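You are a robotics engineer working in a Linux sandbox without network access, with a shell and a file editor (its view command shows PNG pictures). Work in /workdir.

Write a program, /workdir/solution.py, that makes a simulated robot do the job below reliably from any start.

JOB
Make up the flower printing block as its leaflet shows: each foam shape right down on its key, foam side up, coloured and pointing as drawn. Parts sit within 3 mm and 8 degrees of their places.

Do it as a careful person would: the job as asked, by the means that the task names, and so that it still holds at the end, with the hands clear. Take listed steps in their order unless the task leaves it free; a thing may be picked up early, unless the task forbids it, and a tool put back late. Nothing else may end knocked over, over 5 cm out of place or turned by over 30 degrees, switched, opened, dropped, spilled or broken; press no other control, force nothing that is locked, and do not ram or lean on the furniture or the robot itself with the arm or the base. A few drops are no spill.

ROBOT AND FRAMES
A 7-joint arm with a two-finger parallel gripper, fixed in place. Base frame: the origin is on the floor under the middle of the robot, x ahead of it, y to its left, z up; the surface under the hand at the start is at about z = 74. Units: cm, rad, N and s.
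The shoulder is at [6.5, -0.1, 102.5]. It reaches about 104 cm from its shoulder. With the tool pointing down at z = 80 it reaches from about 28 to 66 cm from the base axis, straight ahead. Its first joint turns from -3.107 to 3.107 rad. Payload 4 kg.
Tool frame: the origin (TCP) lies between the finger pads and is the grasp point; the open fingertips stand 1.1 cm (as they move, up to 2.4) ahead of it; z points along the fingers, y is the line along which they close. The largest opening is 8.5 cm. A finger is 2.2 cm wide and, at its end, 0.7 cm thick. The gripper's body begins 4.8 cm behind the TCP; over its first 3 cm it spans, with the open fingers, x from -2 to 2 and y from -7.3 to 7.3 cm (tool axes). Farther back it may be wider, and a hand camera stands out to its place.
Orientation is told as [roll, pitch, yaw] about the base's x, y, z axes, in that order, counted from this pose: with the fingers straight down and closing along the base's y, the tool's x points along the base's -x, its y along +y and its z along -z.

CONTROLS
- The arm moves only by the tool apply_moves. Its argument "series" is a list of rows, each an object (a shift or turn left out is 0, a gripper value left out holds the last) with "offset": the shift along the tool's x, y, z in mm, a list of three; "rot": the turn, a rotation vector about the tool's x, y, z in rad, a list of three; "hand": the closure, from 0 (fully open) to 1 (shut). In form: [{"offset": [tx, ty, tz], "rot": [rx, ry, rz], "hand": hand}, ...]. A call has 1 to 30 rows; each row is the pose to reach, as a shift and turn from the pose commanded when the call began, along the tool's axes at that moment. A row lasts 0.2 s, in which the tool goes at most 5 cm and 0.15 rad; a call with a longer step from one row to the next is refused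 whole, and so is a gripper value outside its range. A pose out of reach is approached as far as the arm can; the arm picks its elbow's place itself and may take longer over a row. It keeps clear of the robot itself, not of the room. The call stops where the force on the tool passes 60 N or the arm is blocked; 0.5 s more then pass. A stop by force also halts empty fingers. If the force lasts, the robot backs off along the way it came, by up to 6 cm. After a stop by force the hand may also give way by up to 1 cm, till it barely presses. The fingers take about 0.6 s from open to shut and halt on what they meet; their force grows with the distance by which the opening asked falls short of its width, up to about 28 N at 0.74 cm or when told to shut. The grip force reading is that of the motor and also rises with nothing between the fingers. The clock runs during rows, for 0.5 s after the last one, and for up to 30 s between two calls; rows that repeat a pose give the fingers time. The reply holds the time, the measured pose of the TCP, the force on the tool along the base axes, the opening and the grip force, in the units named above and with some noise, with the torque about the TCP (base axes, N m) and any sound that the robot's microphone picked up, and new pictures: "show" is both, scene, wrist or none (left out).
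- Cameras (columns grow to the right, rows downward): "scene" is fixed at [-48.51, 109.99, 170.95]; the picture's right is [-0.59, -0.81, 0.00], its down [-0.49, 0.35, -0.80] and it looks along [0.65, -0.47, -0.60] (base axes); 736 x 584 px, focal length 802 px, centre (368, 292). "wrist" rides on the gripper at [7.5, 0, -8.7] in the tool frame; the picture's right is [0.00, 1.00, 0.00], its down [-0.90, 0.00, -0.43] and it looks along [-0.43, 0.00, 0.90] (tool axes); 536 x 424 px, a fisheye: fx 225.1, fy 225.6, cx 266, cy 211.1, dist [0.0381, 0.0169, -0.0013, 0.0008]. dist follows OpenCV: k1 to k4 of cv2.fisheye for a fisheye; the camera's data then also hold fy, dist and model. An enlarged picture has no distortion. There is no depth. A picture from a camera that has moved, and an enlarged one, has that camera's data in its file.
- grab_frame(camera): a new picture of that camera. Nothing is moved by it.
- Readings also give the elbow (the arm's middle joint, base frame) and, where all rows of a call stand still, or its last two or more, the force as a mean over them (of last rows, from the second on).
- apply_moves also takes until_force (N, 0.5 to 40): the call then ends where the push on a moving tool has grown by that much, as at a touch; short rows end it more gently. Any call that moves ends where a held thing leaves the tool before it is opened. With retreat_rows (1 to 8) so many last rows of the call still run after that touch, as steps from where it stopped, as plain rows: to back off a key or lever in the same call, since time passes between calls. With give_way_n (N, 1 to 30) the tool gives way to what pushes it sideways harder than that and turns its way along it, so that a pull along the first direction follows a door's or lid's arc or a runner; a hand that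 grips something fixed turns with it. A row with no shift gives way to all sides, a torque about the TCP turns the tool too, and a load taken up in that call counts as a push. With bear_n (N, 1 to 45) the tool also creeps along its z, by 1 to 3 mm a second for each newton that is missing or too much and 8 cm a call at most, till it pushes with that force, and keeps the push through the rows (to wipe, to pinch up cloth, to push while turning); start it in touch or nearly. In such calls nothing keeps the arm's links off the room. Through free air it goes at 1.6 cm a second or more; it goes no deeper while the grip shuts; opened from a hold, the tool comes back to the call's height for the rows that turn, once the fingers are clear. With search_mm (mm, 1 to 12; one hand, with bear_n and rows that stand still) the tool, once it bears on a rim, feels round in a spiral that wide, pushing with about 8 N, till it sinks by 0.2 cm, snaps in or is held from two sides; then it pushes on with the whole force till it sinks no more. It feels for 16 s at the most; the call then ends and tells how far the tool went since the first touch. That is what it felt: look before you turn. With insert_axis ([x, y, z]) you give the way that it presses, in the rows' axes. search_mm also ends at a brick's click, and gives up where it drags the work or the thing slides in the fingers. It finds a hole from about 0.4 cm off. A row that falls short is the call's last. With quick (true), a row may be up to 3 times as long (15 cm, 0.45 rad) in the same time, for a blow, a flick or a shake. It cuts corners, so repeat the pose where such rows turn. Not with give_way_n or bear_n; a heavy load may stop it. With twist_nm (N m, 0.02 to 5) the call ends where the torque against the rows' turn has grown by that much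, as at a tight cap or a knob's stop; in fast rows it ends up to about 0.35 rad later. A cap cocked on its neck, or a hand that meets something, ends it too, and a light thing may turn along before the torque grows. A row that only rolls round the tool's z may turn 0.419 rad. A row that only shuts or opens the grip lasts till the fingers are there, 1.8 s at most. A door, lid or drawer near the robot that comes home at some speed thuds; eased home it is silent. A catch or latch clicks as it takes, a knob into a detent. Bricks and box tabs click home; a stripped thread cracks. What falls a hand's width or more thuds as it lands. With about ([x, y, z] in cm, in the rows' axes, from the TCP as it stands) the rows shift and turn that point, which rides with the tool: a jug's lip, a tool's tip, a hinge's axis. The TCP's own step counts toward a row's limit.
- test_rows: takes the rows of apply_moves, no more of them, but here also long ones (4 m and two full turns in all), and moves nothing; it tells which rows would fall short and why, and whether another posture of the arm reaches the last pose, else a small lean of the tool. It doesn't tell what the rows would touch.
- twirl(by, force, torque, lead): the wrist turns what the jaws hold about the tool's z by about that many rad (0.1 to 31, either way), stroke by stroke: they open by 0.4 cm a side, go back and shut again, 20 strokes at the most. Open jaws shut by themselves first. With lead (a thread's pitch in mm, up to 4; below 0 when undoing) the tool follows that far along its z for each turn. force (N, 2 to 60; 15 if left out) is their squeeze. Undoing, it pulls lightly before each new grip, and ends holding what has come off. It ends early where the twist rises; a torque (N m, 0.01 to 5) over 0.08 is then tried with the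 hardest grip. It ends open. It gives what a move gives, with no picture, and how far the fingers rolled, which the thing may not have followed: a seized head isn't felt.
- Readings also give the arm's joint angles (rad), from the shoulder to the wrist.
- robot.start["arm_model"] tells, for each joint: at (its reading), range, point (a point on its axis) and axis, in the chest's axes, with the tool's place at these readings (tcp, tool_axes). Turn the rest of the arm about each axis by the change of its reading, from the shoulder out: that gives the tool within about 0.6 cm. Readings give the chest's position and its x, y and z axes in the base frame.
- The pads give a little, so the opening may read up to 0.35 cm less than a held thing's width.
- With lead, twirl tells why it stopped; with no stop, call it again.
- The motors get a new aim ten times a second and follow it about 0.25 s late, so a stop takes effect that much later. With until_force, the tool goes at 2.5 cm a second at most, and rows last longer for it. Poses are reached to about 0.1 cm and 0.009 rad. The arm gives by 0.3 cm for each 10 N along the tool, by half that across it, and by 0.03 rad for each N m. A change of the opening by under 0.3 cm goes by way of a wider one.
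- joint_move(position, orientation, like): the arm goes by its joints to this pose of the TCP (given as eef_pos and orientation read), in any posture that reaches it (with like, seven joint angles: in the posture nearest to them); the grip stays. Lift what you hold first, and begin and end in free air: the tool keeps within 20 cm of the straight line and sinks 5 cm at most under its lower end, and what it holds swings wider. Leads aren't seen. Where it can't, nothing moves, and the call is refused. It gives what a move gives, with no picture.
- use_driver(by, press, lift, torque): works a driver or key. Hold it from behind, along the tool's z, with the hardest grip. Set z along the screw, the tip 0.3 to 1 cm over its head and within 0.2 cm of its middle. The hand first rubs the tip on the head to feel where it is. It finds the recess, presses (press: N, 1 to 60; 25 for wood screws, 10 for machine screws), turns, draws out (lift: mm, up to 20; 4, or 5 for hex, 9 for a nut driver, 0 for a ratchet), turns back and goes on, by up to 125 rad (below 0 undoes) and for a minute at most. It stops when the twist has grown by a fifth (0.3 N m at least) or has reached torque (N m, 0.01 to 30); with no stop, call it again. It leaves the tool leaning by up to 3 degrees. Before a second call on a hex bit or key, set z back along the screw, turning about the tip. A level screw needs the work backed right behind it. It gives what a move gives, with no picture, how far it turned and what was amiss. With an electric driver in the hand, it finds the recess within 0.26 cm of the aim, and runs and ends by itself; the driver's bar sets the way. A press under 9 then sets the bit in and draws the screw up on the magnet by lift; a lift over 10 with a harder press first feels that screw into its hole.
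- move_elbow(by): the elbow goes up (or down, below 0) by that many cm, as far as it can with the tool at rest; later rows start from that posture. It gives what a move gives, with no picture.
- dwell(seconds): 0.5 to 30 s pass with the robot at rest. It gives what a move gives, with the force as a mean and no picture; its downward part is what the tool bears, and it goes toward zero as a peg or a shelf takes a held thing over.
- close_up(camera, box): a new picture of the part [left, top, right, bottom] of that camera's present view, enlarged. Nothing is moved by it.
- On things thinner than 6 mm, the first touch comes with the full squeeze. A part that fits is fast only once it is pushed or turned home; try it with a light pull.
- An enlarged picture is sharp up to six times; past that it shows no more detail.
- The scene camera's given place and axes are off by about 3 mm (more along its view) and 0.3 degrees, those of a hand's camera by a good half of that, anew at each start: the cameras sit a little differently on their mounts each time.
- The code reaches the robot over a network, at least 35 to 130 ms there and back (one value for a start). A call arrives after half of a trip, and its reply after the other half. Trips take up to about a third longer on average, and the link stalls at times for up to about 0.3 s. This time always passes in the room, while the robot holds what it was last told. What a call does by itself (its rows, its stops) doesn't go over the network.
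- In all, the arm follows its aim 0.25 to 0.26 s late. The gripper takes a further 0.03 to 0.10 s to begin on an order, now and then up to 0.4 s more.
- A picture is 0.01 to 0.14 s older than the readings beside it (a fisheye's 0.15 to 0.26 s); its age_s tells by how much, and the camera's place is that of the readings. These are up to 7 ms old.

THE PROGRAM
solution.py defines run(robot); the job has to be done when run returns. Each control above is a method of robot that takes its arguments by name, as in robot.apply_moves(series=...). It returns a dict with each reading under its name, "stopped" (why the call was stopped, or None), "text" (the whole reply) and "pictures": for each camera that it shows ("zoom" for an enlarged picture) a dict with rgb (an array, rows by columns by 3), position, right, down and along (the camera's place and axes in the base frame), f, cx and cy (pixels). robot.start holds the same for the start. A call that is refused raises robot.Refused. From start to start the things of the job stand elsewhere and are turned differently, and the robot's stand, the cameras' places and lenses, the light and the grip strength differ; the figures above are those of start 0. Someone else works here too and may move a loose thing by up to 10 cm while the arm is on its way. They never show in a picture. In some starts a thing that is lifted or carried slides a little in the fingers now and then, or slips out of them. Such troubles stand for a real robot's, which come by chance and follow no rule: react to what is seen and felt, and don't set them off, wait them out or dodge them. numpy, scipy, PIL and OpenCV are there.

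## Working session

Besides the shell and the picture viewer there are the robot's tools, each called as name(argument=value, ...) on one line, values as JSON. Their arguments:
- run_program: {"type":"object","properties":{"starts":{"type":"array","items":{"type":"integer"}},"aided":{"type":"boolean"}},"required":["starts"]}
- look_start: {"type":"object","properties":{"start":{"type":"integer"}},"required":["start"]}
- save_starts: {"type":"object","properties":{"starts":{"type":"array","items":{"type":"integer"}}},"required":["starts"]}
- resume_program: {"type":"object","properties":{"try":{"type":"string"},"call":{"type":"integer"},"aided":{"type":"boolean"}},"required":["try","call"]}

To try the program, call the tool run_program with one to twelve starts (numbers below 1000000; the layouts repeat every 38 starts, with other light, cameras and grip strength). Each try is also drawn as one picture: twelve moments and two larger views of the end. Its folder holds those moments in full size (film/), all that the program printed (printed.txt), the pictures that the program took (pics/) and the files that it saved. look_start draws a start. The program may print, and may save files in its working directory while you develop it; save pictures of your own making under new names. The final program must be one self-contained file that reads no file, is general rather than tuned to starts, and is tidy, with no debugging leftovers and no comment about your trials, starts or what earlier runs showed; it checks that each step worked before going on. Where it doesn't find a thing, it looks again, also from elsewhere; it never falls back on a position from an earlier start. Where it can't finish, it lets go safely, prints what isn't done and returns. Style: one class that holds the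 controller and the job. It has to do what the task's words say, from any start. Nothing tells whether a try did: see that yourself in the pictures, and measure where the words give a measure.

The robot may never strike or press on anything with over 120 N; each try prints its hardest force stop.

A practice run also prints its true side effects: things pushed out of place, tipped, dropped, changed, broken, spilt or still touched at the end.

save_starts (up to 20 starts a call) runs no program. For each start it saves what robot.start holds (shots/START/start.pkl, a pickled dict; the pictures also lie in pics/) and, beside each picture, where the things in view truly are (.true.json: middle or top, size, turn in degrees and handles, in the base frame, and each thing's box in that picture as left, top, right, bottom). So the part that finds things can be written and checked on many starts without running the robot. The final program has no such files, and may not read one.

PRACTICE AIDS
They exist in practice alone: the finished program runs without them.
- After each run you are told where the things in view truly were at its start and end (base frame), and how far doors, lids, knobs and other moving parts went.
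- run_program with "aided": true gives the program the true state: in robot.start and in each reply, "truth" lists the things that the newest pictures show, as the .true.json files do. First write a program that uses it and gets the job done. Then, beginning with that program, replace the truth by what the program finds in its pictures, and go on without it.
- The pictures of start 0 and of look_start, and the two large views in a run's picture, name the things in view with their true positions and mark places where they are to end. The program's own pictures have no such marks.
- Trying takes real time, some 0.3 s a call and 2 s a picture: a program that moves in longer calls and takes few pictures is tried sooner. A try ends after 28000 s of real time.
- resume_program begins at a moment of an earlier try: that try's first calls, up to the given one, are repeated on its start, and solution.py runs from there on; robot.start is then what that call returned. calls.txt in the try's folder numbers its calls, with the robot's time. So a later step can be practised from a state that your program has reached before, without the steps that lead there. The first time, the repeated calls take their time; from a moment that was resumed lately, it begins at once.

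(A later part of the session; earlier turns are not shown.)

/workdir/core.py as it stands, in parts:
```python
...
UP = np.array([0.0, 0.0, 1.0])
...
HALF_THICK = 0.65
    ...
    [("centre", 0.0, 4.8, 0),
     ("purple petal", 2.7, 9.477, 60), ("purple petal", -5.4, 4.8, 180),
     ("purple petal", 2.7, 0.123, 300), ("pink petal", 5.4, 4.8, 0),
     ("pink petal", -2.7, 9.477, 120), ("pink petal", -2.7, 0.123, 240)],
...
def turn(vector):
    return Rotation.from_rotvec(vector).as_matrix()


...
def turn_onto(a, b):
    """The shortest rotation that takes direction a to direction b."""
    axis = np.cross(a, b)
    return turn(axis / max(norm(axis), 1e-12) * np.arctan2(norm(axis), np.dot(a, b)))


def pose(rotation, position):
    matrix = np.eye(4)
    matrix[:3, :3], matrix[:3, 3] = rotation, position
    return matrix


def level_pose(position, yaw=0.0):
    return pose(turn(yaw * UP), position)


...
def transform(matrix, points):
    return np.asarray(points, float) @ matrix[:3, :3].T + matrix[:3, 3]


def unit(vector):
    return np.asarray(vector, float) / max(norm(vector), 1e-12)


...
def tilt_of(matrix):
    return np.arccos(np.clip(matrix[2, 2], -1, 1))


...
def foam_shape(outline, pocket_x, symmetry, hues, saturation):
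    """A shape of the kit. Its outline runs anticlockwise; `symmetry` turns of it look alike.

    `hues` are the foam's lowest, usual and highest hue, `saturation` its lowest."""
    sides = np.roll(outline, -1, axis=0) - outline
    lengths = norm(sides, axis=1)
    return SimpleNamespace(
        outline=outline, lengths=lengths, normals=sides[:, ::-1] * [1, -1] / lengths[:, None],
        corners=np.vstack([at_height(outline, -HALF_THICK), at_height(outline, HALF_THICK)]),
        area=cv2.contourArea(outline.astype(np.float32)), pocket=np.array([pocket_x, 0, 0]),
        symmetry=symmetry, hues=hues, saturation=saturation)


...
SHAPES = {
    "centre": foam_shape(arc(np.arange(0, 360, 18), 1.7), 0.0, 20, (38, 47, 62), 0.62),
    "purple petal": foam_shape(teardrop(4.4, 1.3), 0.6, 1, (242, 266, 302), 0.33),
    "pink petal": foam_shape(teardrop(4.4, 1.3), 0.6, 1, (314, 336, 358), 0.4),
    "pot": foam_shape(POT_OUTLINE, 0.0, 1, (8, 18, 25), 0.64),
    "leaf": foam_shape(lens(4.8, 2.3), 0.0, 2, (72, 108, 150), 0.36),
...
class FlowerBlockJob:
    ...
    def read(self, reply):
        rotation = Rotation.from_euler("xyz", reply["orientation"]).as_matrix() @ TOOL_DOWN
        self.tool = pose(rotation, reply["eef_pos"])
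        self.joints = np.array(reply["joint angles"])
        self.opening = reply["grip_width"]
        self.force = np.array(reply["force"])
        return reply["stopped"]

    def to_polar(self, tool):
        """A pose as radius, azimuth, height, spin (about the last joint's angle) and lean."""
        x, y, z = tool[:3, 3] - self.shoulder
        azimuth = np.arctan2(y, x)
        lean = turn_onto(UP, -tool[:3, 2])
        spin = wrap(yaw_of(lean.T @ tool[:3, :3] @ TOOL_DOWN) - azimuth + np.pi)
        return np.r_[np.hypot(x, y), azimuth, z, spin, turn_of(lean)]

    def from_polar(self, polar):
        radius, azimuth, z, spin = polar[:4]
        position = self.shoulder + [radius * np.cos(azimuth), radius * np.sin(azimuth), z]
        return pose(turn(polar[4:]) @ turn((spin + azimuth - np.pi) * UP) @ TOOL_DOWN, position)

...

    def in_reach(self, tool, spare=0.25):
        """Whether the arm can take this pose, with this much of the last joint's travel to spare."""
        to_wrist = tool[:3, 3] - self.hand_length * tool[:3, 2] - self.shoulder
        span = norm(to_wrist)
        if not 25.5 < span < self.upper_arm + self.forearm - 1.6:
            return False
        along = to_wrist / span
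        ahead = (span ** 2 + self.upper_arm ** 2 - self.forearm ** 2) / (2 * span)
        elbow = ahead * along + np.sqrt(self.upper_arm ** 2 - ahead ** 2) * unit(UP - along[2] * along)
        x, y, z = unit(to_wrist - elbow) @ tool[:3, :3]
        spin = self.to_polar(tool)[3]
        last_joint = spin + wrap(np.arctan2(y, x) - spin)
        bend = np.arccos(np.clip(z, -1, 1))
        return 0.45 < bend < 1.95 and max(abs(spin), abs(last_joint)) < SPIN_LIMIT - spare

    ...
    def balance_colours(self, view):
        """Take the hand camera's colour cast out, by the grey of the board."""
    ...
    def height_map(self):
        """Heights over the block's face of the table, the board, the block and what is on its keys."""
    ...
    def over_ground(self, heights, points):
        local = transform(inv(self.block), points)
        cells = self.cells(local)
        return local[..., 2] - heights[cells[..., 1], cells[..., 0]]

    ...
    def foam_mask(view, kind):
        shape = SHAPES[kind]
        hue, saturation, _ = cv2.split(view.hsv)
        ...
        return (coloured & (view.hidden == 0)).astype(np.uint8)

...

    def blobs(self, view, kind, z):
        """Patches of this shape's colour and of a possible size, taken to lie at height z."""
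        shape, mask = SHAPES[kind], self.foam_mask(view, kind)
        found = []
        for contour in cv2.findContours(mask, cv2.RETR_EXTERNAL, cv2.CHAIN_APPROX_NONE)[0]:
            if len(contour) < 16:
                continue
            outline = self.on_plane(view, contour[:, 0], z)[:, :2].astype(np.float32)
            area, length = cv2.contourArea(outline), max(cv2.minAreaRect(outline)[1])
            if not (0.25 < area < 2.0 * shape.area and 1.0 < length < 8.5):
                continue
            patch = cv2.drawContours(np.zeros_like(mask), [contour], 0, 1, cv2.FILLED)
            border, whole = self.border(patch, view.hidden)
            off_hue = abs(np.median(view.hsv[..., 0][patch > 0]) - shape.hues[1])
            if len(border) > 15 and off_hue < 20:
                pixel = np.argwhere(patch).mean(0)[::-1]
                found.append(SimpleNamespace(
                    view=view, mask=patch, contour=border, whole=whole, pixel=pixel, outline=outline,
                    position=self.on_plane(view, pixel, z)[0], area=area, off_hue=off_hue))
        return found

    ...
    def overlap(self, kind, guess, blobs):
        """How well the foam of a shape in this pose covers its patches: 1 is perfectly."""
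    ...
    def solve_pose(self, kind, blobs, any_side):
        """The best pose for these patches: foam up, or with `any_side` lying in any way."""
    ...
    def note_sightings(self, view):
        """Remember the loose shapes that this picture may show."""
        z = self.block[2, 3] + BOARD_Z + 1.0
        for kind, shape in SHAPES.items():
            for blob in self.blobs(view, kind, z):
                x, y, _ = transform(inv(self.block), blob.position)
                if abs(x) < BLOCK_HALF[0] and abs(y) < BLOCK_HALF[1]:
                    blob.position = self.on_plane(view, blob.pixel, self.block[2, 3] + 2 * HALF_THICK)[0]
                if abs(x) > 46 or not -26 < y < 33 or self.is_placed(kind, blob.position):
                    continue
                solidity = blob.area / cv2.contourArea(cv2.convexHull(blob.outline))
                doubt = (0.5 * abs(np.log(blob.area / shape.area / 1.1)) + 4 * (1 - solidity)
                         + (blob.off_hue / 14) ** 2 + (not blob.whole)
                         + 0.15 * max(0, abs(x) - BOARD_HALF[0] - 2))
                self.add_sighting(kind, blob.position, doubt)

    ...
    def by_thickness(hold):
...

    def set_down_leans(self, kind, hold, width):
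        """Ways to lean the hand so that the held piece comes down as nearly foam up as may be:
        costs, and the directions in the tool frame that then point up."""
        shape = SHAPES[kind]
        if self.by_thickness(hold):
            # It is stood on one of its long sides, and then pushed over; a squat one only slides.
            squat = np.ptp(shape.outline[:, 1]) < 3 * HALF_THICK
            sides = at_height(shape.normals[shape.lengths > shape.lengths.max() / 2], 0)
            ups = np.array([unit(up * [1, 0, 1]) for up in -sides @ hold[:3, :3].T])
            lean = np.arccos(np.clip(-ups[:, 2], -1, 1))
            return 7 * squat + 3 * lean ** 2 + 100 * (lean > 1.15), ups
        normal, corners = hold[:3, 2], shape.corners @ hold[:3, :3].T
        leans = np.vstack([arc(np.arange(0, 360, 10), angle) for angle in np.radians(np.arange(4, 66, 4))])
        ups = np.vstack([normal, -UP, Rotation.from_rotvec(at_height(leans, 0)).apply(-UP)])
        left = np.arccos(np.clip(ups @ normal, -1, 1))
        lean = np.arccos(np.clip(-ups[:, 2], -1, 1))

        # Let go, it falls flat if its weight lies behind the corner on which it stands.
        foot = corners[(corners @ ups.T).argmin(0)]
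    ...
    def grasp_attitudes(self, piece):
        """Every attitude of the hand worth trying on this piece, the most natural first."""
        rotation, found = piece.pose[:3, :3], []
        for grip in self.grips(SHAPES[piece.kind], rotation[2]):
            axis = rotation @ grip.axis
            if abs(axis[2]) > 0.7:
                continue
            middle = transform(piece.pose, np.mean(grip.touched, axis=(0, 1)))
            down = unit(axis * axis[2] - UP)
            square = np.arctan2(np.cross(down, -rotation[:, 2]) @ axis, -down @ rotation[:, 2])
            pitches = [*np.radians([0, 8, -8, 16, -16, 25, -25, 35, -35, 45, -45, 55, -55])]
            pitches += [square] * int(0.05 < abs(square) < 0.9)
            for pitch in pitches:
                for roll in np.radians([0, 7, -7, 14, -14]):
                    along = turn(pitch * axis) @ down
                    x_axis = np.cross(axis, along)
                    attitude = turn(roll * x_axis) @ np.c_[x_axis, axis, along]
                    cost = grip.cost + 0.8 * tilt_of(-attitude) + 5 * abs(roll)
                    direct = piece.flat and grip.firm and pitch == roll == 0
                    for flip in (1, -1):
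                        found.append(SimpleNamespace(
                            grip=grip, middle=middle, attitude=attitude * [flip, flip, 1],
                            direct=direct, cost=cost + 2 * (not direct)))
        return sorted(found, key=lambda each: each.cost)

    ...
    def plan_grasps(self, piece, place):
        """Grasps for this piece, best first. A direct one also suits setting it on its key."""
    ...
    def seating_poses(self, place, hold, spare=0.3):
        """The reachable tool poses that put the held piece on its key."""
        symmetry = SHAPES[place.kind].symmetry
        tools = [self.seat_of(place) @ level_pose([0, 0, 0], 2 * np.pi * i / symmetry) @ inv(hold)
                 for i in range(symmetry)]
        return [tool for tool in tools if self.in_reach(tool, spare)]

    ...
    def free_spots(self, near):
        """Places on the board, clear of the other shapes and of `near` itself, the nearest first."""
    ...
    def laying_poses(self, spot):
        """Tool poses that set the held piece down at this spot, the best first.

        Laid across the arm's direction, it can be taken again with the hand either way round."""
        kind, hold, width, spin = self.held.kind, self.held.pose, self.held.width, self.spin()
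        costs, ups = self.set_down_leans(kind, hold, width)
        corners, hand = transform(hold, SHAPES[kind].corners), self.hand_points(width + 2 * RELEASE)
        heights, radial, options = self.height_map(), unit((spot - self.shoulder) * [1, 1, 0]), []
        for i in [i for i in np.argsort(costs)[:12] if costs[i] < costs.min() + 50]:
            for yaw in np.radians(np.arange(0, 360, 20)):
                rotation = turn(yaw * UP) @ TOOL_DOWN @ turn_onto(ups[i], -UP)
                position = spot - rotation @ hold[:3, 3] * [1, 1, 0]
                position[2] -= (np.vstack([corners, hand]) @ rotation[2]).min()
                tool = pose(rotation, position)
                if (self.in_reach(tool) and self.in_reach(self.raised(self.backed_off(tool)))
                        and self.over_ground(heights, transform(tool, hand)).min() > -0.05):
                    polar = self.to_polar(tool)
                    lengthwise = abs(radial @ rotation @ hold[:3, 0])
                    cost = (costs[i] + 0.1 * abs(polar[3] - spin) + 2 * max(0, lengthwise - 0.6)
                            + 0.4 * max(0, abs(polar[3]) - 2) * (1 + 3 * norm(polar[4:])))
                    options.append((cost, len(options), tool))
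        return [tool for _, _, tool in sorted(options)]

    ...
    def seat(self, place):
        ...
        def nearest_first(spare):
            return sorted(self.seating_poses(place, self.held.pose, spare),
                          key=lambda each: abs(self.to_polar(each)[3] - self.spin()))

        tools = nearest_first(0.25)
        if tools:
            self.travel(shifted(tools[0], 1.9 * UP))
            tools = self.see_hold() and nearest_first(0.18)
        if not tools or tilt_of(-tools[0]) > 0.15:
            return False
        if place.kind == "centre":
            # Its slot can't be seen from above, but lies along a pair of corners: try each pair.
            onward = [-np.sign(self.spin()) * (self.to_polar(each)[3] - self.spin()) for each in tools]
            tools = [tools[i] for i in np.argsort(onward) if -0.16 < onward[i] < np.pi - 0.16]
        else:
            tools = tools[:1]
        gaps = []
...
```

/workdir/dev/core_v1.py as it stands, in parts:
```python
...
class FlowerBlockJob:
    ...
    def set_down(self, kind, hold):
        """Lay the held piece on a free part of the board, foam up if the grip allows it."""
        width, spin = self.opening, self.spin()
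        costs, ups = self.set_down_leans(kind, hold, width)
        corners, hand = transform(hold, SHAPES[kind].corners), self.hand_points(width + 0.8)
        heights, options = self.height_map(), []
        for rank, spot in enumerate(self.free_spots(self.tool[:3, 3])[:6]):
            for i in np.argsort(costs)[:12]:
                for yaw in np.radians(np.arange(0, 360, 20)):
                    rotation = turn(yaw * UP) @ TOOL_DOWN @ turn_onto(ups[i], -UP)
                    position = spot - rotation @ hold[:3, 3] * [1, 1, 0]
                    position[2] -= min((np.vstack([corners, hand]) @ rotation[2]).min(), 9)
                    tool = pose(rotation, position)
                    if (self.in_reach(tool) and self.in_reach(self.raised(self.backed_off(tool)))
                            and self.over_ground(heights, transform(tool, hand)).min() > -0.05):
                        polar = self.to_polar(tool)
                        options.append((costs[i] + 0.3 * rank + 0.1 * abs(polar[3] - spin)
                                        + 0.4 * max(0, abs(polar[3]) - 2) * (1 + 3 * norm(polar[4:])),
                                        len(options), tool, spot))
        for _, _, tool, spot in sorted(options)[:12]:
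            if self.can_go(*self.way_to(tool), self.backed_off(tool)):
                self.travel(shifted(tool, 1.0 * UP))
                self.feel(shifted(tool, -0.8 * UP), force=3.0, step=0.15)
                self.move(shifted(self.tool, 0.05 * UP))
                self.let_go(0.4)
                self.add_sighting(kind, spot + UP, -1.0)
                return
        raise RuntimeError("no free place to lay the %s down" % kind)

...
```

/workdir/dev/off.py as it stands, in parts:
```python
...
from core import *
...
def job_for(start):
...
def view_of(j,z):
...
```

View /tmp/a.png

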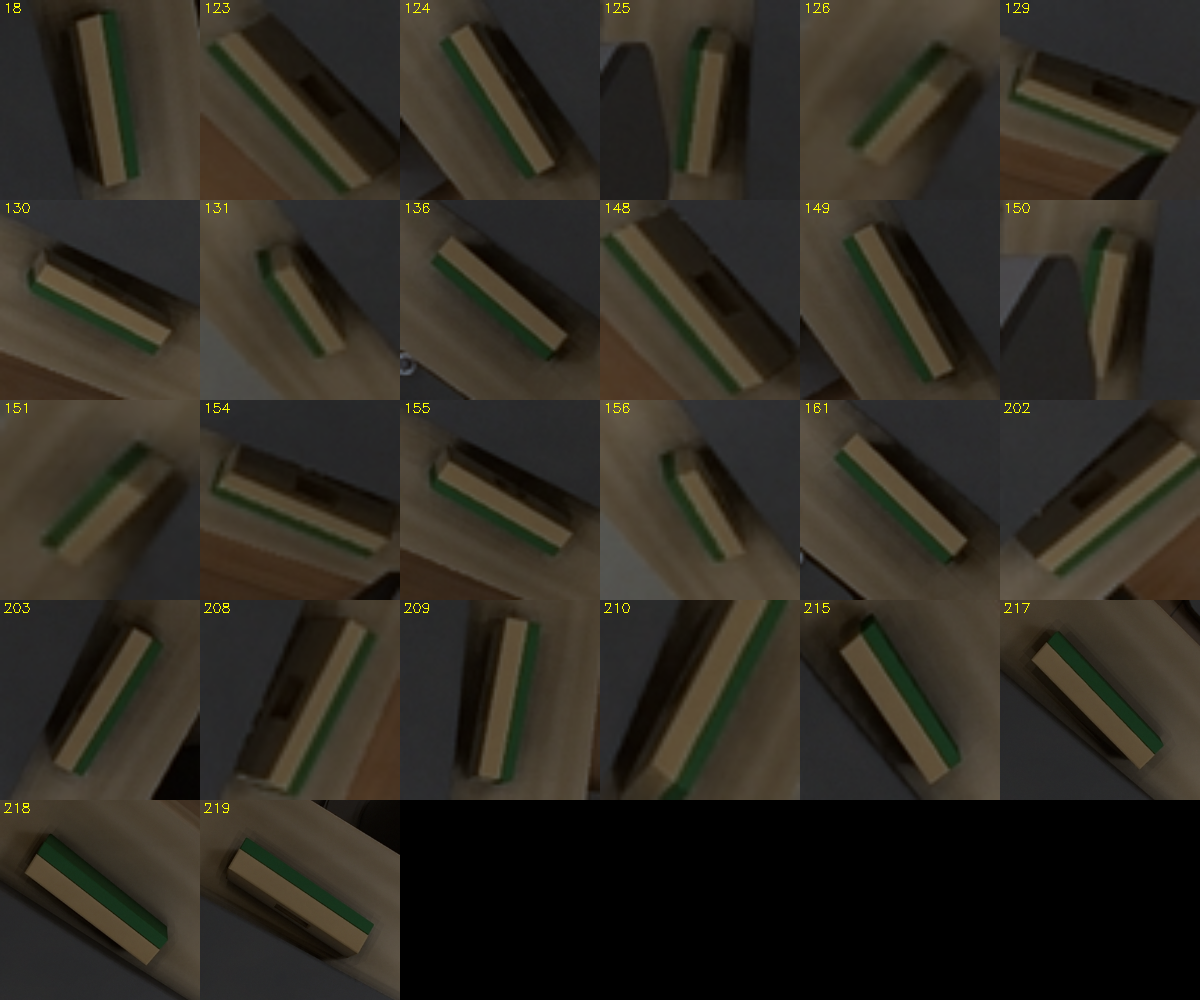

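```bash
cd /workdir && python - <<'E'
s=open('core.py').read()
def rep(a,b):
    global s
    assert s.count(a)==1,(s.count(a),a)
    s=s.replace(a,b)
rep('''    def in_reach(self, tool, spare=0.25):
        """Whether the arm can take this pose, with this much of the last joint's travel to spare."""
''','''    def in_reach(self, tool, spare=0.25, least_bend=0.45):
        """Whether the arm can take this pose, with this much of the last joint's travel to spare
        and the wrist bent at least so far."""
''')
rep("return 0.45 < bend < 1.95","return least_bend < bend < 1.95")
rep("if self.in_reach(tool, spare)]","if self.in_reach(tool, spare, least_bend=0.22)]")
# slightly leaning grasps may go straight to the key
rep('''                    direct = piece.flat and grip.firm and pitch == roll == 0
''','''                    direct = piece.flat and grip.firm and roll == 0 and abs(pitch) < 0.15
                    cost += 0.8 * (pitch != 0) if direct else 2.0
''')
rep('''                        found.append(SimpleNamespace(
                            grip=grip, middle=middle, attitude=attitude * [flip, flip, 1],
                            direct=direct, cost=cost + 2 * (not direct)))
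''','''                        found.append(SimpleNamespace(grip=grip, middle=middle, direct=direct, cost=cost,
                                                     attitude=attitude * [flip, flip, 1]))
''')
rep("tilt_of(-tools[0]) > 0.15","tilt_of(-tools[0]) > 0.22")
# squat shapes
rep('''        symmetry=symmetry, hues=hues, saturation=saturation)
''','''        squat=np.ptp(outline[:, 1]) < 3 * HALF_THICK, symmetry=symmetry, hues=hues, saturation=saturation)
''')
rep('''            squat = np.ptp(shape.outline[:, 1]) < 3 * HALF_THICK
''','')
rep("return 7 * squat +","return 7 * shape.squat +")
rep('''        Laid across the arm's direction, it can be taken again with the hand either way round."""
''','''        It is laid so that the next grip closes along the arm's direction, where the hand can come
        either way round: across its width, or for a squat one, which is rolled over, along its length."""
''')
rep('''                    lengthwise = abs(radial @ rotation @ hold[:3, 0])
                    cost = (costs[i] + 0.1 * abs(polar[3] - spin) + 2 * max(0, lengthwise - 0.6)
''','''                    askew = abs(wanted @ rotation @ hold[:3, 0])
                    cost = (costs[i] + 0.1 * abs(polar[3] - spin) + 2 * max(0, askew - 0.5)
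''')
rep('''        heights, radial, options = self.height_map(), unit((spot - self.shoulder) * [1, 1, 0]), []
''','''        heights, options = self.height_map(), []
        wanted = turn(SHAPES[kind].squat * np.pi / 2 * UP) @ unit((spot - self.shoulder) * [1, 1, 0])
''')
# thin bands
rep('''    def blobs(self, view, kind, z):
''','''    def blobs(self, view, kind, z, hue_slack=20):
''')
rep("off_hue < 20:","off_hue < hue_slack:")
rep('''            for blob in self.blobs(view, kind, z):
                x, y, _ =''','''            for blob in self.blobs(view, kind, z, hue_slack=60):
                x, y, _ =''')
rep('''                doubt = (0.5 * abs(np.log(blob.area / shape.area / 1.1)) + 4 * (1 - solidity)
                         + (blob.off_hue / 14) ** 2 + (not blob.whole)
''','''                # From afar, the narrow band of a piece on edge takes on some of the wood's hue.
                hue_doubt = min((blob.off_hue / 14) ** 2, 1.0 if blob.area < 0.4 * shape.area else np.inf)
                doubt = (0.5 * abs(np.log(blob.area / shape.area / 1.1)) + 4 * (1 - solidity)
                         + hue_doubt + (not blob.whole)
''')
open('core.py','w').write(s)
E
cat > dev/chain.py <<'E'
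"""Offline regrasp-chain simulation: how many stagings until a direct grasp."""
import sys; sys.path.insert(0,'/workdir/dev')
from off import *
from multiprocessing import Pool
from scipy.spatial import ConvexHull
class Sim(FlowerBlockJob):
    def obstacle_map(s,piece): return cv2.dilate(s.height_map(),cv2.getStructuringElement(cv2.MORPH_ELLIPSE,(5,5)))
def rest(kind,R):
    sh=SHAPES[kind]; V=sh.corners-sh.pocket/2; d=-R[2].copy()
    for st in np.r_[[.02]*300,[.004]*60]:
        v=V[(V@d).argmax()]; g=v-(v@d)*d; d=unit(d-st*unit(g))
    N=ConvexHull(V).equations[:,:3]; n=N[(N@d).argmax()]
    return turn_onto(R@n,-UP)@R
def lay(j,kind,R,xy):
    T=pose(R,[*xy,0]); T[2,3]-=j.over_ground(j.height_map(),transform(T,SHAPES[kind].corners)).min(); return T
def trial(a):
    seed,mode,kinds=a; g=np.random.default_rng(seed)
    b=job_for(7); j=Sim(b.robot)
    r=g.choice([40.5,41.5,43,48.5,54.4,59.3,62]); rel=np.radians(g.uniform(-135,-80)); az=g.uniform(-.2,1.5)
    j.block=level_pose([*(j.shoulder[:2]+r*np.array([np.cos(az),np.sin(az)])),76.5],az+rel)
    k=g.choice([i for i,p in enumerate(j.places) if kinds is None or p.kind in kinds]); pl=j.places[k]; kind=pl.kind; sh=SHAPES[kind]
    for p in j.places[:k]: p.done=True
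    while 1:
        xy=g.uniform([-35,-20],[35,22]); P=transform(j.block,[*xy,0])
        if abs(xy[0])<13 and abs(xy[1])<17: continue
        if not 23<norm((P-j.shoulder)[:2])<76: continue
        R=turn(g.uniform(0,7)*UP)
        if mode=='side':
            ns=sh.normals[sh.lengths>sh.lengths.max()/2]; R=R@turn_onto(np.r_[ns[g.integers(len(ns))],0],-UP)
        if mode=='down': R=R@turn([np.pi,0,0])
        T=lay(j,kind,R,P[:2]); h=j.height_map()
        lv=np.unique((j.over_ground(h,transform(T,sh.corners))-transform(T,sh.corners)[:,2]).round(2))
        if len(lv)==1: break
    j.tool=j.aim=j.from_polar(np.r_[45,az,-10,g.uniform(-2.5,2.5),0,0,0]); j.joints=np.r_[az,.3,0,1.4,0,1.3,j.to_polar(j.tool)[3]]
    hist=[f'{kind} r{r} rel{np.degrees(rel):.0f} at {xy.round()}']
    def at(t): j.tool=j.aim=t; j.joints[6]=j.to_polar(t)[3]
    for n in range(8):
        j.attempt=n
        pc=SimpleNamespace(kind=kind,pose=T,flat=tilt_of(T)<.02)
        P=j.plan_grasps(pc,pl)
        if not P: return seed,-1,hist+['no plan']
        p=P[0]; at(p.tool); hist.append(f'tilt{np.degrees(tilt_of(T)):.0f} w{p.width:.1f} lean{np.degrees(tilt_of(-p.tool)):.0f} c{p.cost:.1f}')
        if p.direct: return seed,n,hist
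        j.held=SimpleNamespace(kind=kind,pose=inv(p.tool)@T,width=p.width)
        for spot in j.free_spots(j.tool[:3,3]):
            ts=j.laying_poses(spot)
            if ts: break
        else: return seed,-2,hist+['no spot']
        at(ts[0]); X=ts[0]@j.held.pose; R=rest(kind,X[:3,:3])
        if j.by_thickness(j.held.pose) and not sh.squat: R=turn_onto(R[:,2],UP)@R
        T=lay(j,kind,R,X[:2,3])
    return seed,99,hist
if __name__=='__main__':
    mode,n=sys.argv[1],int(sys.argv[2]); kinds=sys.argv[3:] or None
    with Pool(4) as p: res=p.map(trial,[(i,mode,kinds) for i in range(n)],1)
    from collections import Counter
    print(mode,sorted(Counter(r[1] for r in res).items()))
    lim={'flat':2,'side':4,'down':5}[mode]
    for r in [r for r in res if r[1]<0 or r[1]>=lim][:14]: print(r[0],r[1],' | '.join(r[2]))
E
nproc; export OMP_NUM_THREADS=1 OPENBLAS_NUM_THREADS=1; time python dev/chain.py flat 600
```

```text
2
flat [(0, 516), (1, 84)]
real	0m56.860s
user	1m49.369s
sys	0m1.175s
```

```bash
cd /workdir && export OMP_NUM_THREADS=1 OPENBLAS_NUM_THREADS=1; sed -i 's/Pool(4)/Pool(2)/' dev/chain.py; time python dev/chain.py side 150; time python dev/chain.py side 100 stem
```

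```text
side [(1, 144), (2, 6)]
side [(1, 68), (2, 32)]
real	0m39.197s
user	1m16.660s
sys	0m0.502s

real	0m56.661s
user	1m51.328s
sys	0m0.421s
```

```bash
cd /workdir && export OMP_NUM_THREADS=1 OPENBLAS_NUM_THREADS=1; time python dev/chain.py down 120
```

```text
down [(1, 12), (2, 103), (3, 5)]
real	3m0.728s
user	5m57.040s
sys	0m0.332s
```

```bash
cd /workdir && ls -la runs/*/log.pkl; cat > dev/surv.py <<'E'
import sys,pickle; sys.path.insert(0,'/workdir/dev')
from off import *
for d in sys.argv[1:]:
    L=pickle.load(open(d+'/log.pkl','rb')); j=job_for(7)
    v=view_of(j,L[1]); j.block=L[16]['block']; j.balance_colours(v)
    prev=False
    for i,z in enumerate(L):
        s=z['tag'].startswith('survey')
        if s: j.note_sightings(view_of(j,z))
        elif prev:
            print(d,i,'; '.join(f"{e.kind[:4]} {transform(inv(j.block),e.position)[:2].round().astype(int).tolist()} {e.doubt:.1f}" for e in sorted(j.sightings,key=lambda e:(e.kind,e.doubt)) if e.doubt<4)); j.sightings=[]
        prev=s
E
python dev/surv.py runs/026_*
```

```text
-rw-r--r-- 1 agent agent   8648008 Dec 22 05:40 runs/005_start7/log.pkl
-rw-r--r-- 1 agent agent  31973604 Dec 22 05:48 runs/007_start7/log.pkl
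-rw-r--r-- 1 agent agent   5691326 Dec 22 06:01 runs/008_start11/log.pkl
-rw-r--r-- 1 agent agent   3066850 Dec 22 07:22 runs/012_start7/log.pkl
-rw-r--r-- 1 agent agent  17050005 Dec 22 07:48 runs/013_start17/log.pkl
-rw-r--r-- 1 agent agent  19622278 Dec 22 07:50 runs/013_start2/log.pkl
-rw-r--r-- 1 agent agent  20215752 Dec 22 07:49 runs/013_start23/log.pkl
-rw-r--r-- 1 agent agent  14529155 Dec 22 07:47 runs/013_start26/log.pkl
-rw-r--r-- 1 agent agent    889854 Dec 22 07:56 runs/014_start17/log.pkl
-rw-r--r-- 1 agent agent   5401899 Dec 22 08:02 runs/015_start17/log.pkl
-rw-r--r-- 1 agent agent    614696 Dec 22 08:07 runs/016_start2/log.pkl
-rw-r--r-- 1 agent agent   4557294 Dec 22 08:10 runs/017_start2/log.pkl
-rw-r--r-- 1 agent agent  37284168 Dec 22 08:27 runs/018_start11/log.pkl
-rw-r--r-- 1 agent agent   7315774 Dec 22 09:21 runs/020_start11/log.pkl
-rw-r--r-- 1 agent agent   3087605 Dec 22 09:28 runs/021_start11/log.pkl
-rw-r--r-- 1 agent agent  10742559 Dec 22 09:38 runs/022_start46/log.pkl
-rw-r--r-- 1 agent agent 115277747 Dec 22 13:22 runs/026_start22/log.pkl
-rw-r--r-- 1 agent agent 113508934 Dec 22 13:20 runs/026_start45/log.pkl
-rw-r--r-- 1 agent agent 110983715 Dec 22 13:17 runs/026_start46/log.pkl
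-rw-r--r-- 1 agent agent 110036346 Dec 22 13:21 runs/026_start52/log.pkl
runs/026_start22 20 cent [-21, -12] 0.2; cent [39, 6] 2.1; cent [36, -9] 2.5; cent [34, 0] 2.5; cent [35, -5] 3.7; leaf [24, 8] 0.2; leaf [-11, -20] 1.0; leaf [22, 18] 3.6; pink [14, -11] 0.9; pink [-28, 12] 1.7; pink [-33, -17] 2.1; pot [14, -2] 0.1; pot [-38, 0] 2.8; pot [9, -1] 3.0; pot [9, 4] 3.2; pot [-43, -9] 3.5; pot [-42, 0] 4.0; purp [11, 21] 0.2; purp [23, -15] 0.4; purp [-29, -3] 0.7; rain [3, 17] 0.3; rain [-30, -12] 0.5; stem [-11, -20] 1.7; stem [25, 18] 2.0; stem [24, 8] 3.5
runs/026_start22 175 cent [33, -7] 2.2; cent [39, -9] 2.5; cent [34, 0] 2.8; cent [40, 5] 2.8; leaf [25, 18] 3.1; pink [7, 4] 2.3; pot [21, -3] 0.2; pot [-38, 1] 2.8; pot [-41, 3] 3.9; rain [3, 17] 0.4; rain [-30, -12] 0.4; rain [41, -11] 3.6; rain [38, -2] 3.9; stem [25, 18] 1.6; stem [-5, -5] 2.1; stem [5, -5] 2.9
runs/026_start45 20 cent [5, 20] 0.1; cent [39, 5] 2.2; cent [36, -8] 2.3; cent [34, -2] 3.0; cent [40, -8] 3.6; leaf [27, 5] 0.1; leaf [-16, -12] 0.2; leaf [28, 12] 3.7; pink [12, -18] 0.2; pink [-15, -19] 0.2; pink [-22, -4] 0.2; pot [19, 2] 0.1; pot [-38, 1] 2.2; pot [-42, 3] 3.6; pot [-45, -9] 3.9; purp [16, -12] 0.1; purp [-28, -3] 0.2; purp [0, -18] 0.2; rain [21, 17] 0.2; rain [-33, -13] 2.4; stem [28, 12] 0.3; stem [-16, -12] 3.7
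runs/026_start46 20 cent [-26, -6] 0.2; cent [30, 2] 3.2; leaf [-11, -19] 0.1; leaf [29, 1] 0.1; leaf [24, -18] 1.9; pink [26, 12] 0.1; pink [-17, 14] 0.1; pink [-17, -19] 0.2; pot [14, -5] 0.2; pot [9, 3] 3.7; purp [-14, 8] 0.1; purp [-28, -17] 0.2; purp [5, -17] 0.3; rain [18, 17] 0.1; rain [-14, -9] 0.2; stem [24, -18] 2.5
runs/026_start46 138 cent [38, 6] 1.8; cent [33, -3] 2.9; leaf [23, -18] 1.5; pink [-3, -1] 2.1; pot [10, -1] 2.5; pot [-2, -9] 2.6; pot [1, -5] 2.7; pot [10, 4] 2.8; pot [8, 10] 2.9; pot [-38, 2] 3.0; pot [-42, 4] 3.7; pot [26, -22] 3.7; pot [2, 13] 3.8; purp [4, 10] 2.3; purp [4, -1] 2.4; purp [-41, -6] 3.5; rain [-15, -9] 0.1; rain [18, 17] 0.2; stem [23, -18] 2.3
runs/026_start46 163 cent [38, 6] 1.9; cent [31, -2] 2.4; leaf [24, -18] 1.4; pink [-4, 10] 2.0; pink [-1, 8] 2.7; pot [1, -5] 2.3; pot [-2, -9] 2.6; pot [3, 13] 2.7; pot [-38, 1] 2.8; pot [10, 2] 2.9; pot [10, -2] 3.0; pot [-2, 13] 3.1; pot [8, 10] 3.1; pot [-43, 4] 3.9; purp [4, 10] 2.2; rain [-14, -9] 0.1; rain [18, 18] 0.2; stem [23, -18] 2.3
runs/026_start46 217 cent [36, -10] 1.5; cent [-2, 5] 2.2; cent [33, -5] 2.7; cent [7, -5] 3.9; leaf [24, -18] 1.6; leaf [6, -4] 1.9; pink [-44, 11] 3.8; pot [-2, -11] 1.7; pot [-38, -13] 2.9; pot [-35, 3] 3.7; pot [10, -23] 3.9; pot [21, -21] 3.9; rain [-9, 11] 0.2; stem [24, -18] 2.0; stem [6, -4] 2.7
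runs/026_start52 20 cent [-21, 12] 0.1; cent [34, 0] 1.8; cent [33, -4] 2.6; cent [39, 5] 3.3; leaf [20, 7] 0.1; leaf [-9, -18] 0.1; pink [19, -17] 0.1; pink [-20, 1] 0.2; pink [-31, -17] 0.4; pot [13, -3] 0.1; pot [-39, 0] 2.1; pot [9, -2] 3.6; purp [24, -3] 0.1; purp [-12, -11] 0.2; purp [26, -10] 0.2; rain [13, 12] 0.2; rain [-17, -18] 1.5; stem [16, -10] 0.3; stem [-9, -18] 3.7
```

```bash
cd /workdir && cat > /tmp/t4.py <<'E'
import sys,pickle; sys.path.insert(0,'/workdir/dev')
from off import *
L=pickle.load(open('runs/026_start22/log.pkl','rb')); j=job_for(22)
v=view_of(j,L[1]); j.block=L[16]['block']; j.balance_colours(v); print(j.colour_gains)
cells=[]
for i in (14,15,79,85,93,94,175,176):
    v=view_of(j,L[i]); im=np.clip(v.rgb[...,::-1],0,255).astype(np.uint8).copy()
    for k in SHAPES:
        m=j.foam_mask(v,k)
        if k in('pink petal','stem','purple petal'):
            cv2.drawContours(im,cv2.findContours(m,cv2.RETR_EXTERNAL,cv2.CHAIN_APPROX_NONE)[0],-1,(255,255,255),1)
            for b in j.blobs(v,k,76,60):
                if b.area>3: print(i,k,round(b.area,1),np.median(v.hsv[b.mask>0],axis=0).round(2))
    c=cv2.resize(im,(480,480),interpolation=cv2.INTER_AREA); cv2.putText(c,f'{i} '+L[i]['tag'],(3,12),0,.45,(0,255,255)); cells.append(c)
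cv2.imwrite('/tmp/a.png',np.vstack([np.hstack(cells[i:i+4]) for i in range(0,len(cells),4)]))
# on-side stem taken for a leaf?
L=pickle.load(open('runs/026_start46/log.pkl','rb')); j=job_for(46)
v=view_of(j,L[1]); j.block=L[16]['block']; j.balance_colours(v)
for i,P in ((217,[36.2,13.1,75]),(223,None),(229,None),(235,None)):
    if P is None: P=transform(L[i]['block'],{223:[17.1,-10.2,-.6],229:[23,-4.4,-.6],235:[21,5.6,-.6]}[i])
    for kind in('stem','leaf'):
        B=[b for k in range(i,i+3) for b in j.blobs(view_of(j,L[k]),kind,P[2],60) if norm(b.position-P)<3.5]
        T=j.solve_pose(kind,B,True); print(i,kind,[round(float(b.off_hue)) for b in B],round(j.overlap(kind,T,B),2),round(np.degrees(tilt_of(T))))
E
python /tmp/t4.py
```

```text
[0.9894737 1.        1.23375  ]
14 purple petal 9.5 [256.36   0.63   0.54]
14 pink petal 7.5 [317.72   0.57   0.57]
14 pink petal 7.4 [318.83   0.59   0.51]
14 stem 8.4 [120.51   0.48   0.41]
15 purple petal 9.4 [256.52   0.63   0.56]
15 pink petal 7.6 [317.73   0.57   0.59]
15 pink petal 7.4 [318.62   0.59   0.54]
79 pink petal 7.6 [318.76   0.6    0.52]
85 pink petal 7.0 [317.96   0.59   0.59]
93 purple petal 9.2 [259.69   0.65   0.35]
93 purple petal 9.4 [259.16   0.65   0.36]
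93 purple petal 8.8 [258.46   0.65   0.4 ]
93 pink petal 9.6 [322.56   0.62   0.41]
93 pink petal 9.5 [323.48   0.62   0.37]
93 pink petal 9.2 [321.79   0.61   0.43]
94 purple petal 8.9 [259.46   0.65   0.35]
94 purple petal 8.9 [258.87   0.65   0.37]
94 purple petal 8.9 [258.61   0.65   0.4 ]
94 pink petal 9.1 [322.95   0.61   0.37]
94 pink petal 9.1 [322.44   0.61   0.4 ]
94 pink petal 9.1 [321.63   0.61   0.44]
217 stem [8, 12, 7] 0.94 87
217 leaf [22, 18, 23] 0.71 89
223 stem [4, 5, 3] 0.9 87
223 leaf [26, 25, 27] 0.65 91
229 stem [6, 6, 5] 0.93 86
229 leaf [24, 24, 25] 0.7 87
235 stem [5, 6, 4] 0.93 86
235 leaf [25, 24, 25] 0.69 86
```

View /tmp/a.png

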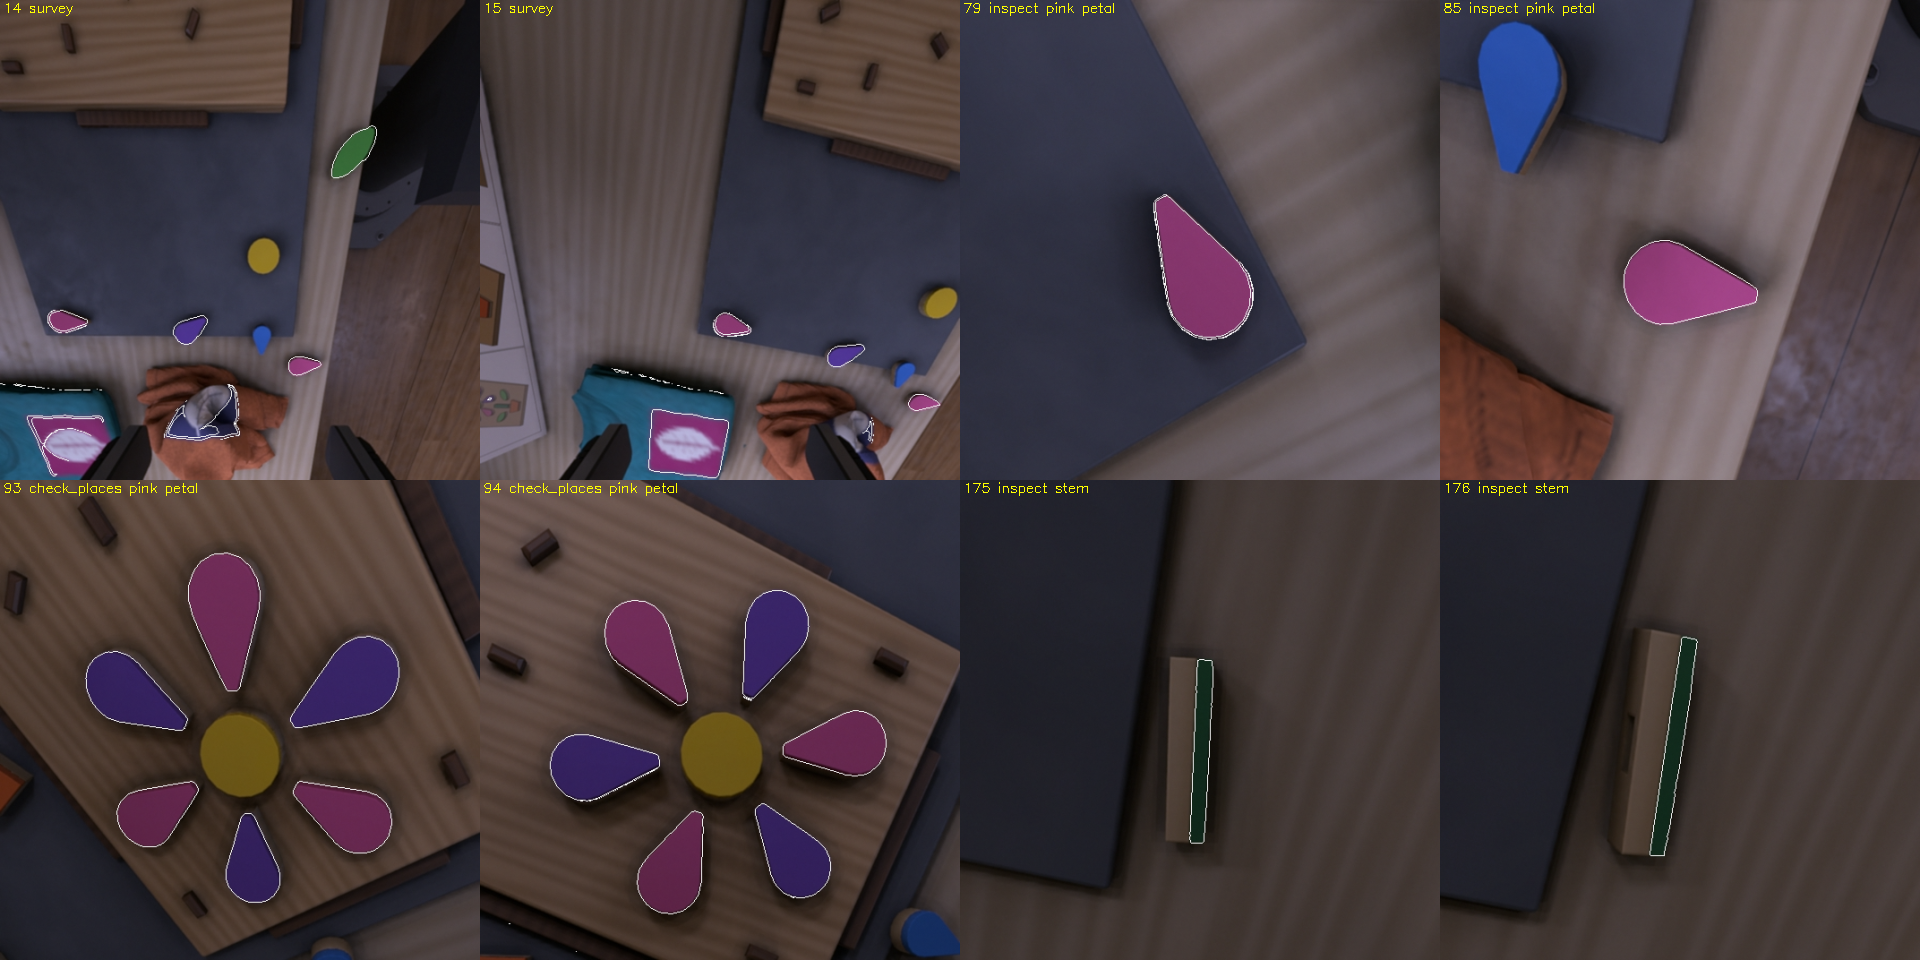

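```bash
cd /workdir && cat > /tmp/t5.py <<'E'
import sys,pickle; sys.path.insert(0,'/workdir/dev')
from off import *
cells=[]
for d in ('026_start22','026_start45','026_start46','026_start52','007_start7','013_start17','013_start2','013_start23','013_start26','018_start11'):
    L=pickle.load(open(f'runs/{d}/log.pkl','rb')); j=job_for(22); out=[]
    if 'png' not in L[0]: continue
    for i in range(1,20):
        j.colour_gains=np.ones(3,np.float32)
        v=view_of(j,L[i]); j.block=L[16]['block']; j.balance_colours(v); out.append(j.colour_gains[[0,2]].copy())
    print(d,'\n R',np.array(out)[:,0].round(2),'\n B',np.array(out)[:,1].round(2))
    j.colour_gains=np.ones(3,np.float32); H={}
    for z in L:
        if z['tag'].startswith('inspect'):
            k=z['tag'][8:]; v=view_of(j,z)
            for b in j.blobs(v,k,76,60):
                if b.area>.7*SHAPES[k].area and b.whole: H.setdefault(k,[]).append(np.median(v.hsv[b.mask>0],axis=0))
    print('  raw',{k[:4]:(np.round(np.percentile(np.array(h)[:,0],[0,50,100])).astype(int).tolist(),round(float(np.median(np.array(h)[:,1])),2)) for k,h in H.items()})
    if d.startswith('026'):
        for i in (1,2,5,14):
            c=cv2.resize(cv2.imdecode(L[i]['png'],1)[...,::-1],(400,300),interpolation=cv2.INTER_AREA); cv2.putText(c,f'{d} {i}',(3,12),0,.45,(0,255,255)); cells.append(c)
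cv2.imwrite('/tmp/a.png',np.vstack([np.hstack(cells[i:i+4]) for i in range(0,len(cells),4)]))
E
python /tmp/t5.py
```

```text
026_start22 
 R [0.99 0.97 0.97 0.97 0.97 0.98 0.94 0.97 0.97 0.99 0.98 1.   1.01 1.02 1.02 1.   1.   1.   1.  ] 
 B [1.23 1.02 1.02 1.05 1.05 0.97 1.05 1.05 1.02 0.96 0.96 0.98 0.96 0.98 0.98 0.97 1.02 1.02 0.99]
  raw {'cent': ([46, 46, 46], 0.8), 'purp': ([264, 270, 272], 0.57), 'pink': ([334, 335, 339], 0.6), 'pot': ([18, 18, 19], 0.81), 'leaf': ([105, 110, 110], 0.58), 'stem': ([134, 134, 134], 0.57), 'rain': ([214, 215, 216], 0.71)}
026_start45 
 R [0.93 0.96 0.96 0.95 0.97 0.96 0.94 0.95 0.95 0.94 0.95 0.96 0.95 0.97 0.97 0.95 0.96 0.95 0.89] 
 B [1.05 1.05 1.02 1.05 1.04 1.02 1.07 1.07 1.05 1.02 1.05 1.02 1.06 1.04 1.02 1.07 1.07 1.05 1.04]
  raw {'cent': ([43, 43, 43], 0.84), 'purp': ([270, 273, 274], 0.53), 'pink': ([338, 340, 342], 0.6), 'pot': ([18, 18, 18], 0.8), 'leaf': ([103, 103, 106], 0.62), 'stem': ([128, 128, 128], 0.49), 'rain': ([213, 214, 215], 0.66)}
026_start46 
 R [0.83 0.84 0.83 0.82 0.81 0.82 0.83 0.82 0.83 0.83 0.82 0.84 0.84 0.85 0.84 0.82 0.84 0.83 0.83] 
 B [1.18 1.2  1.18 1.19 1.22 1.14 1.18 1.16 1.2  1.15 1.14 1.16 1.14 1.16 1.15 1.14 1.2  1.19 1.17]
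  raw {'cent': ([39, 39, 39], 0.86), 'purp': ([292, 294, 299], 0.48), 'pink': ([348, 349, 350], 0.67), 'pot': ([17, 17, 17], 0.85), 'leaf': ([93, 95, 95], 0.65), 'stem': ([94, 94, 104], 0.66), 'rain': ([212, 212, 214], 0.57)}
026_start52 
 R [0.98 0.98 0.98 0.98 0.98 0.98 1.   1.   1.   0.97 0.98 0.98 0.98 0.98 0.98 1.01 1.   1.   1.  ] 
 B [1.12 1.05 1.06 1.05 1.1  1.03 1.02 1.12 1.08 1.01 1.03 1.01 1.03 1.02 1.01 1.05 1.06 1.05 1.11]
  raw {'cent': ([44, 45, 45], 0.82), 'purp': ([269, 269, 272], 0.54), 'pink': ([339, 339, 341], 0.61), 'pot': ([18, 18, 18], 0.78), 'leaf': ([105, 107, 107], 0.6), 'stem': ([132, 132, 132], 0.52), 'rain': ([214, 215, 215], 0.67)}
013_start17 
 R [0.98 0.98 1.   0.98 0.97 1.   0.93 0.98 1.   0.9  0.99 1.   1.   1.02 1.02 1.03 1.02 1.03 0.94] 
 B [0.96 0.94 0.94 0.93 0.95 0.95 0.96 0.97 0.96 0.94 0.98 0.93 0.97 0.96 0.95 0.97 0.98 0.97 0.97]
  raw {'stem': ([140, 140, 141], 0.53), 'rain': ([217, 217, 217], 0.7)}
013_start2 
 R [1.05 1.04 1.05 1.02 0.97 1.05 1.05 1.04 1.02 1.06 1.04 1.07 1.05 1.06 1.05 1.05 1.02 1.03 1.04] 
 B [1.05 1.03 1.03 1.03 1.12 1.01 1.03 1.03 1.05 1.01 1.03 1.01 0.99 1.01 0.98 0.98 1.   1.   1.03]
  raw {'purp': ([265, 266, 267], 0.56), 'rain': ([213, 214, 214], 0.72)}
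013_start23 
 R [1.   1.02 1.02 1.02 1.   1.01 1.02 1.   1.01 1.02 1.02 1.02 1.   1.03 1.03 0.98 1.02 1.02 1.  ] 
 B [1.02 1.03 1.01 1.04 1.2  0.98 1.03 0.99 1.04 0.97 0.99 0.97 0.96 0.98 0.99 1.   1.01 1.01 0.99]
  raw {'cent': ([46, 46, 47], 0.79), 'stem': ([137, 139, 139], 0.53), 'rain': ([216, 216, 216], 0.69)}
013_start26 
 R [0.98 1.02 1.   1.   0.94 0.98 1.   0.98 0.97 0.98 0.98 1.   1.   0.98 0.99 0.98 0.98 1.   0.96] 
 B [1.1  1.08 1.05 1.08 1.16 1.02 1.05 1.03 1.05 0.99 1.01 1.01 1.01 1.   0.99 1.07 1.03 1.02 1.07]
  raw {'pink': ([337, 339, 340], 0.62), 'purp': ([267, 268, 268], 0.55), 'rain': ([215, 216, 216], 0.68)}
018_start11 
 R [1.11 1.08 1.1  1.11 1.09 1.12 1.13 1.11 1.09 1.08 1.11 1.11 1.08 1.09 1.1  1.09 1.1  1.09 1.07] 
 B [0.93 0.98 0.96 0.96 0.92 0.92 0.91 0.92 0.91 0.9  0.92 0.92 0.9  0.91 0.92 0.92 0.91 0.92 0.92]
  raw {'rain': ([217, 217, 217], 0.73), 'stem': ([143, 143, 143], 0.58), 'cent': ([48, 49, 49], 0.77), 'pot': ([19, 19, 19], 0.74), 'leaf': ([114, 115, 117], 0.57), 'pink': ([330, 330, 331], 0.59)}
```

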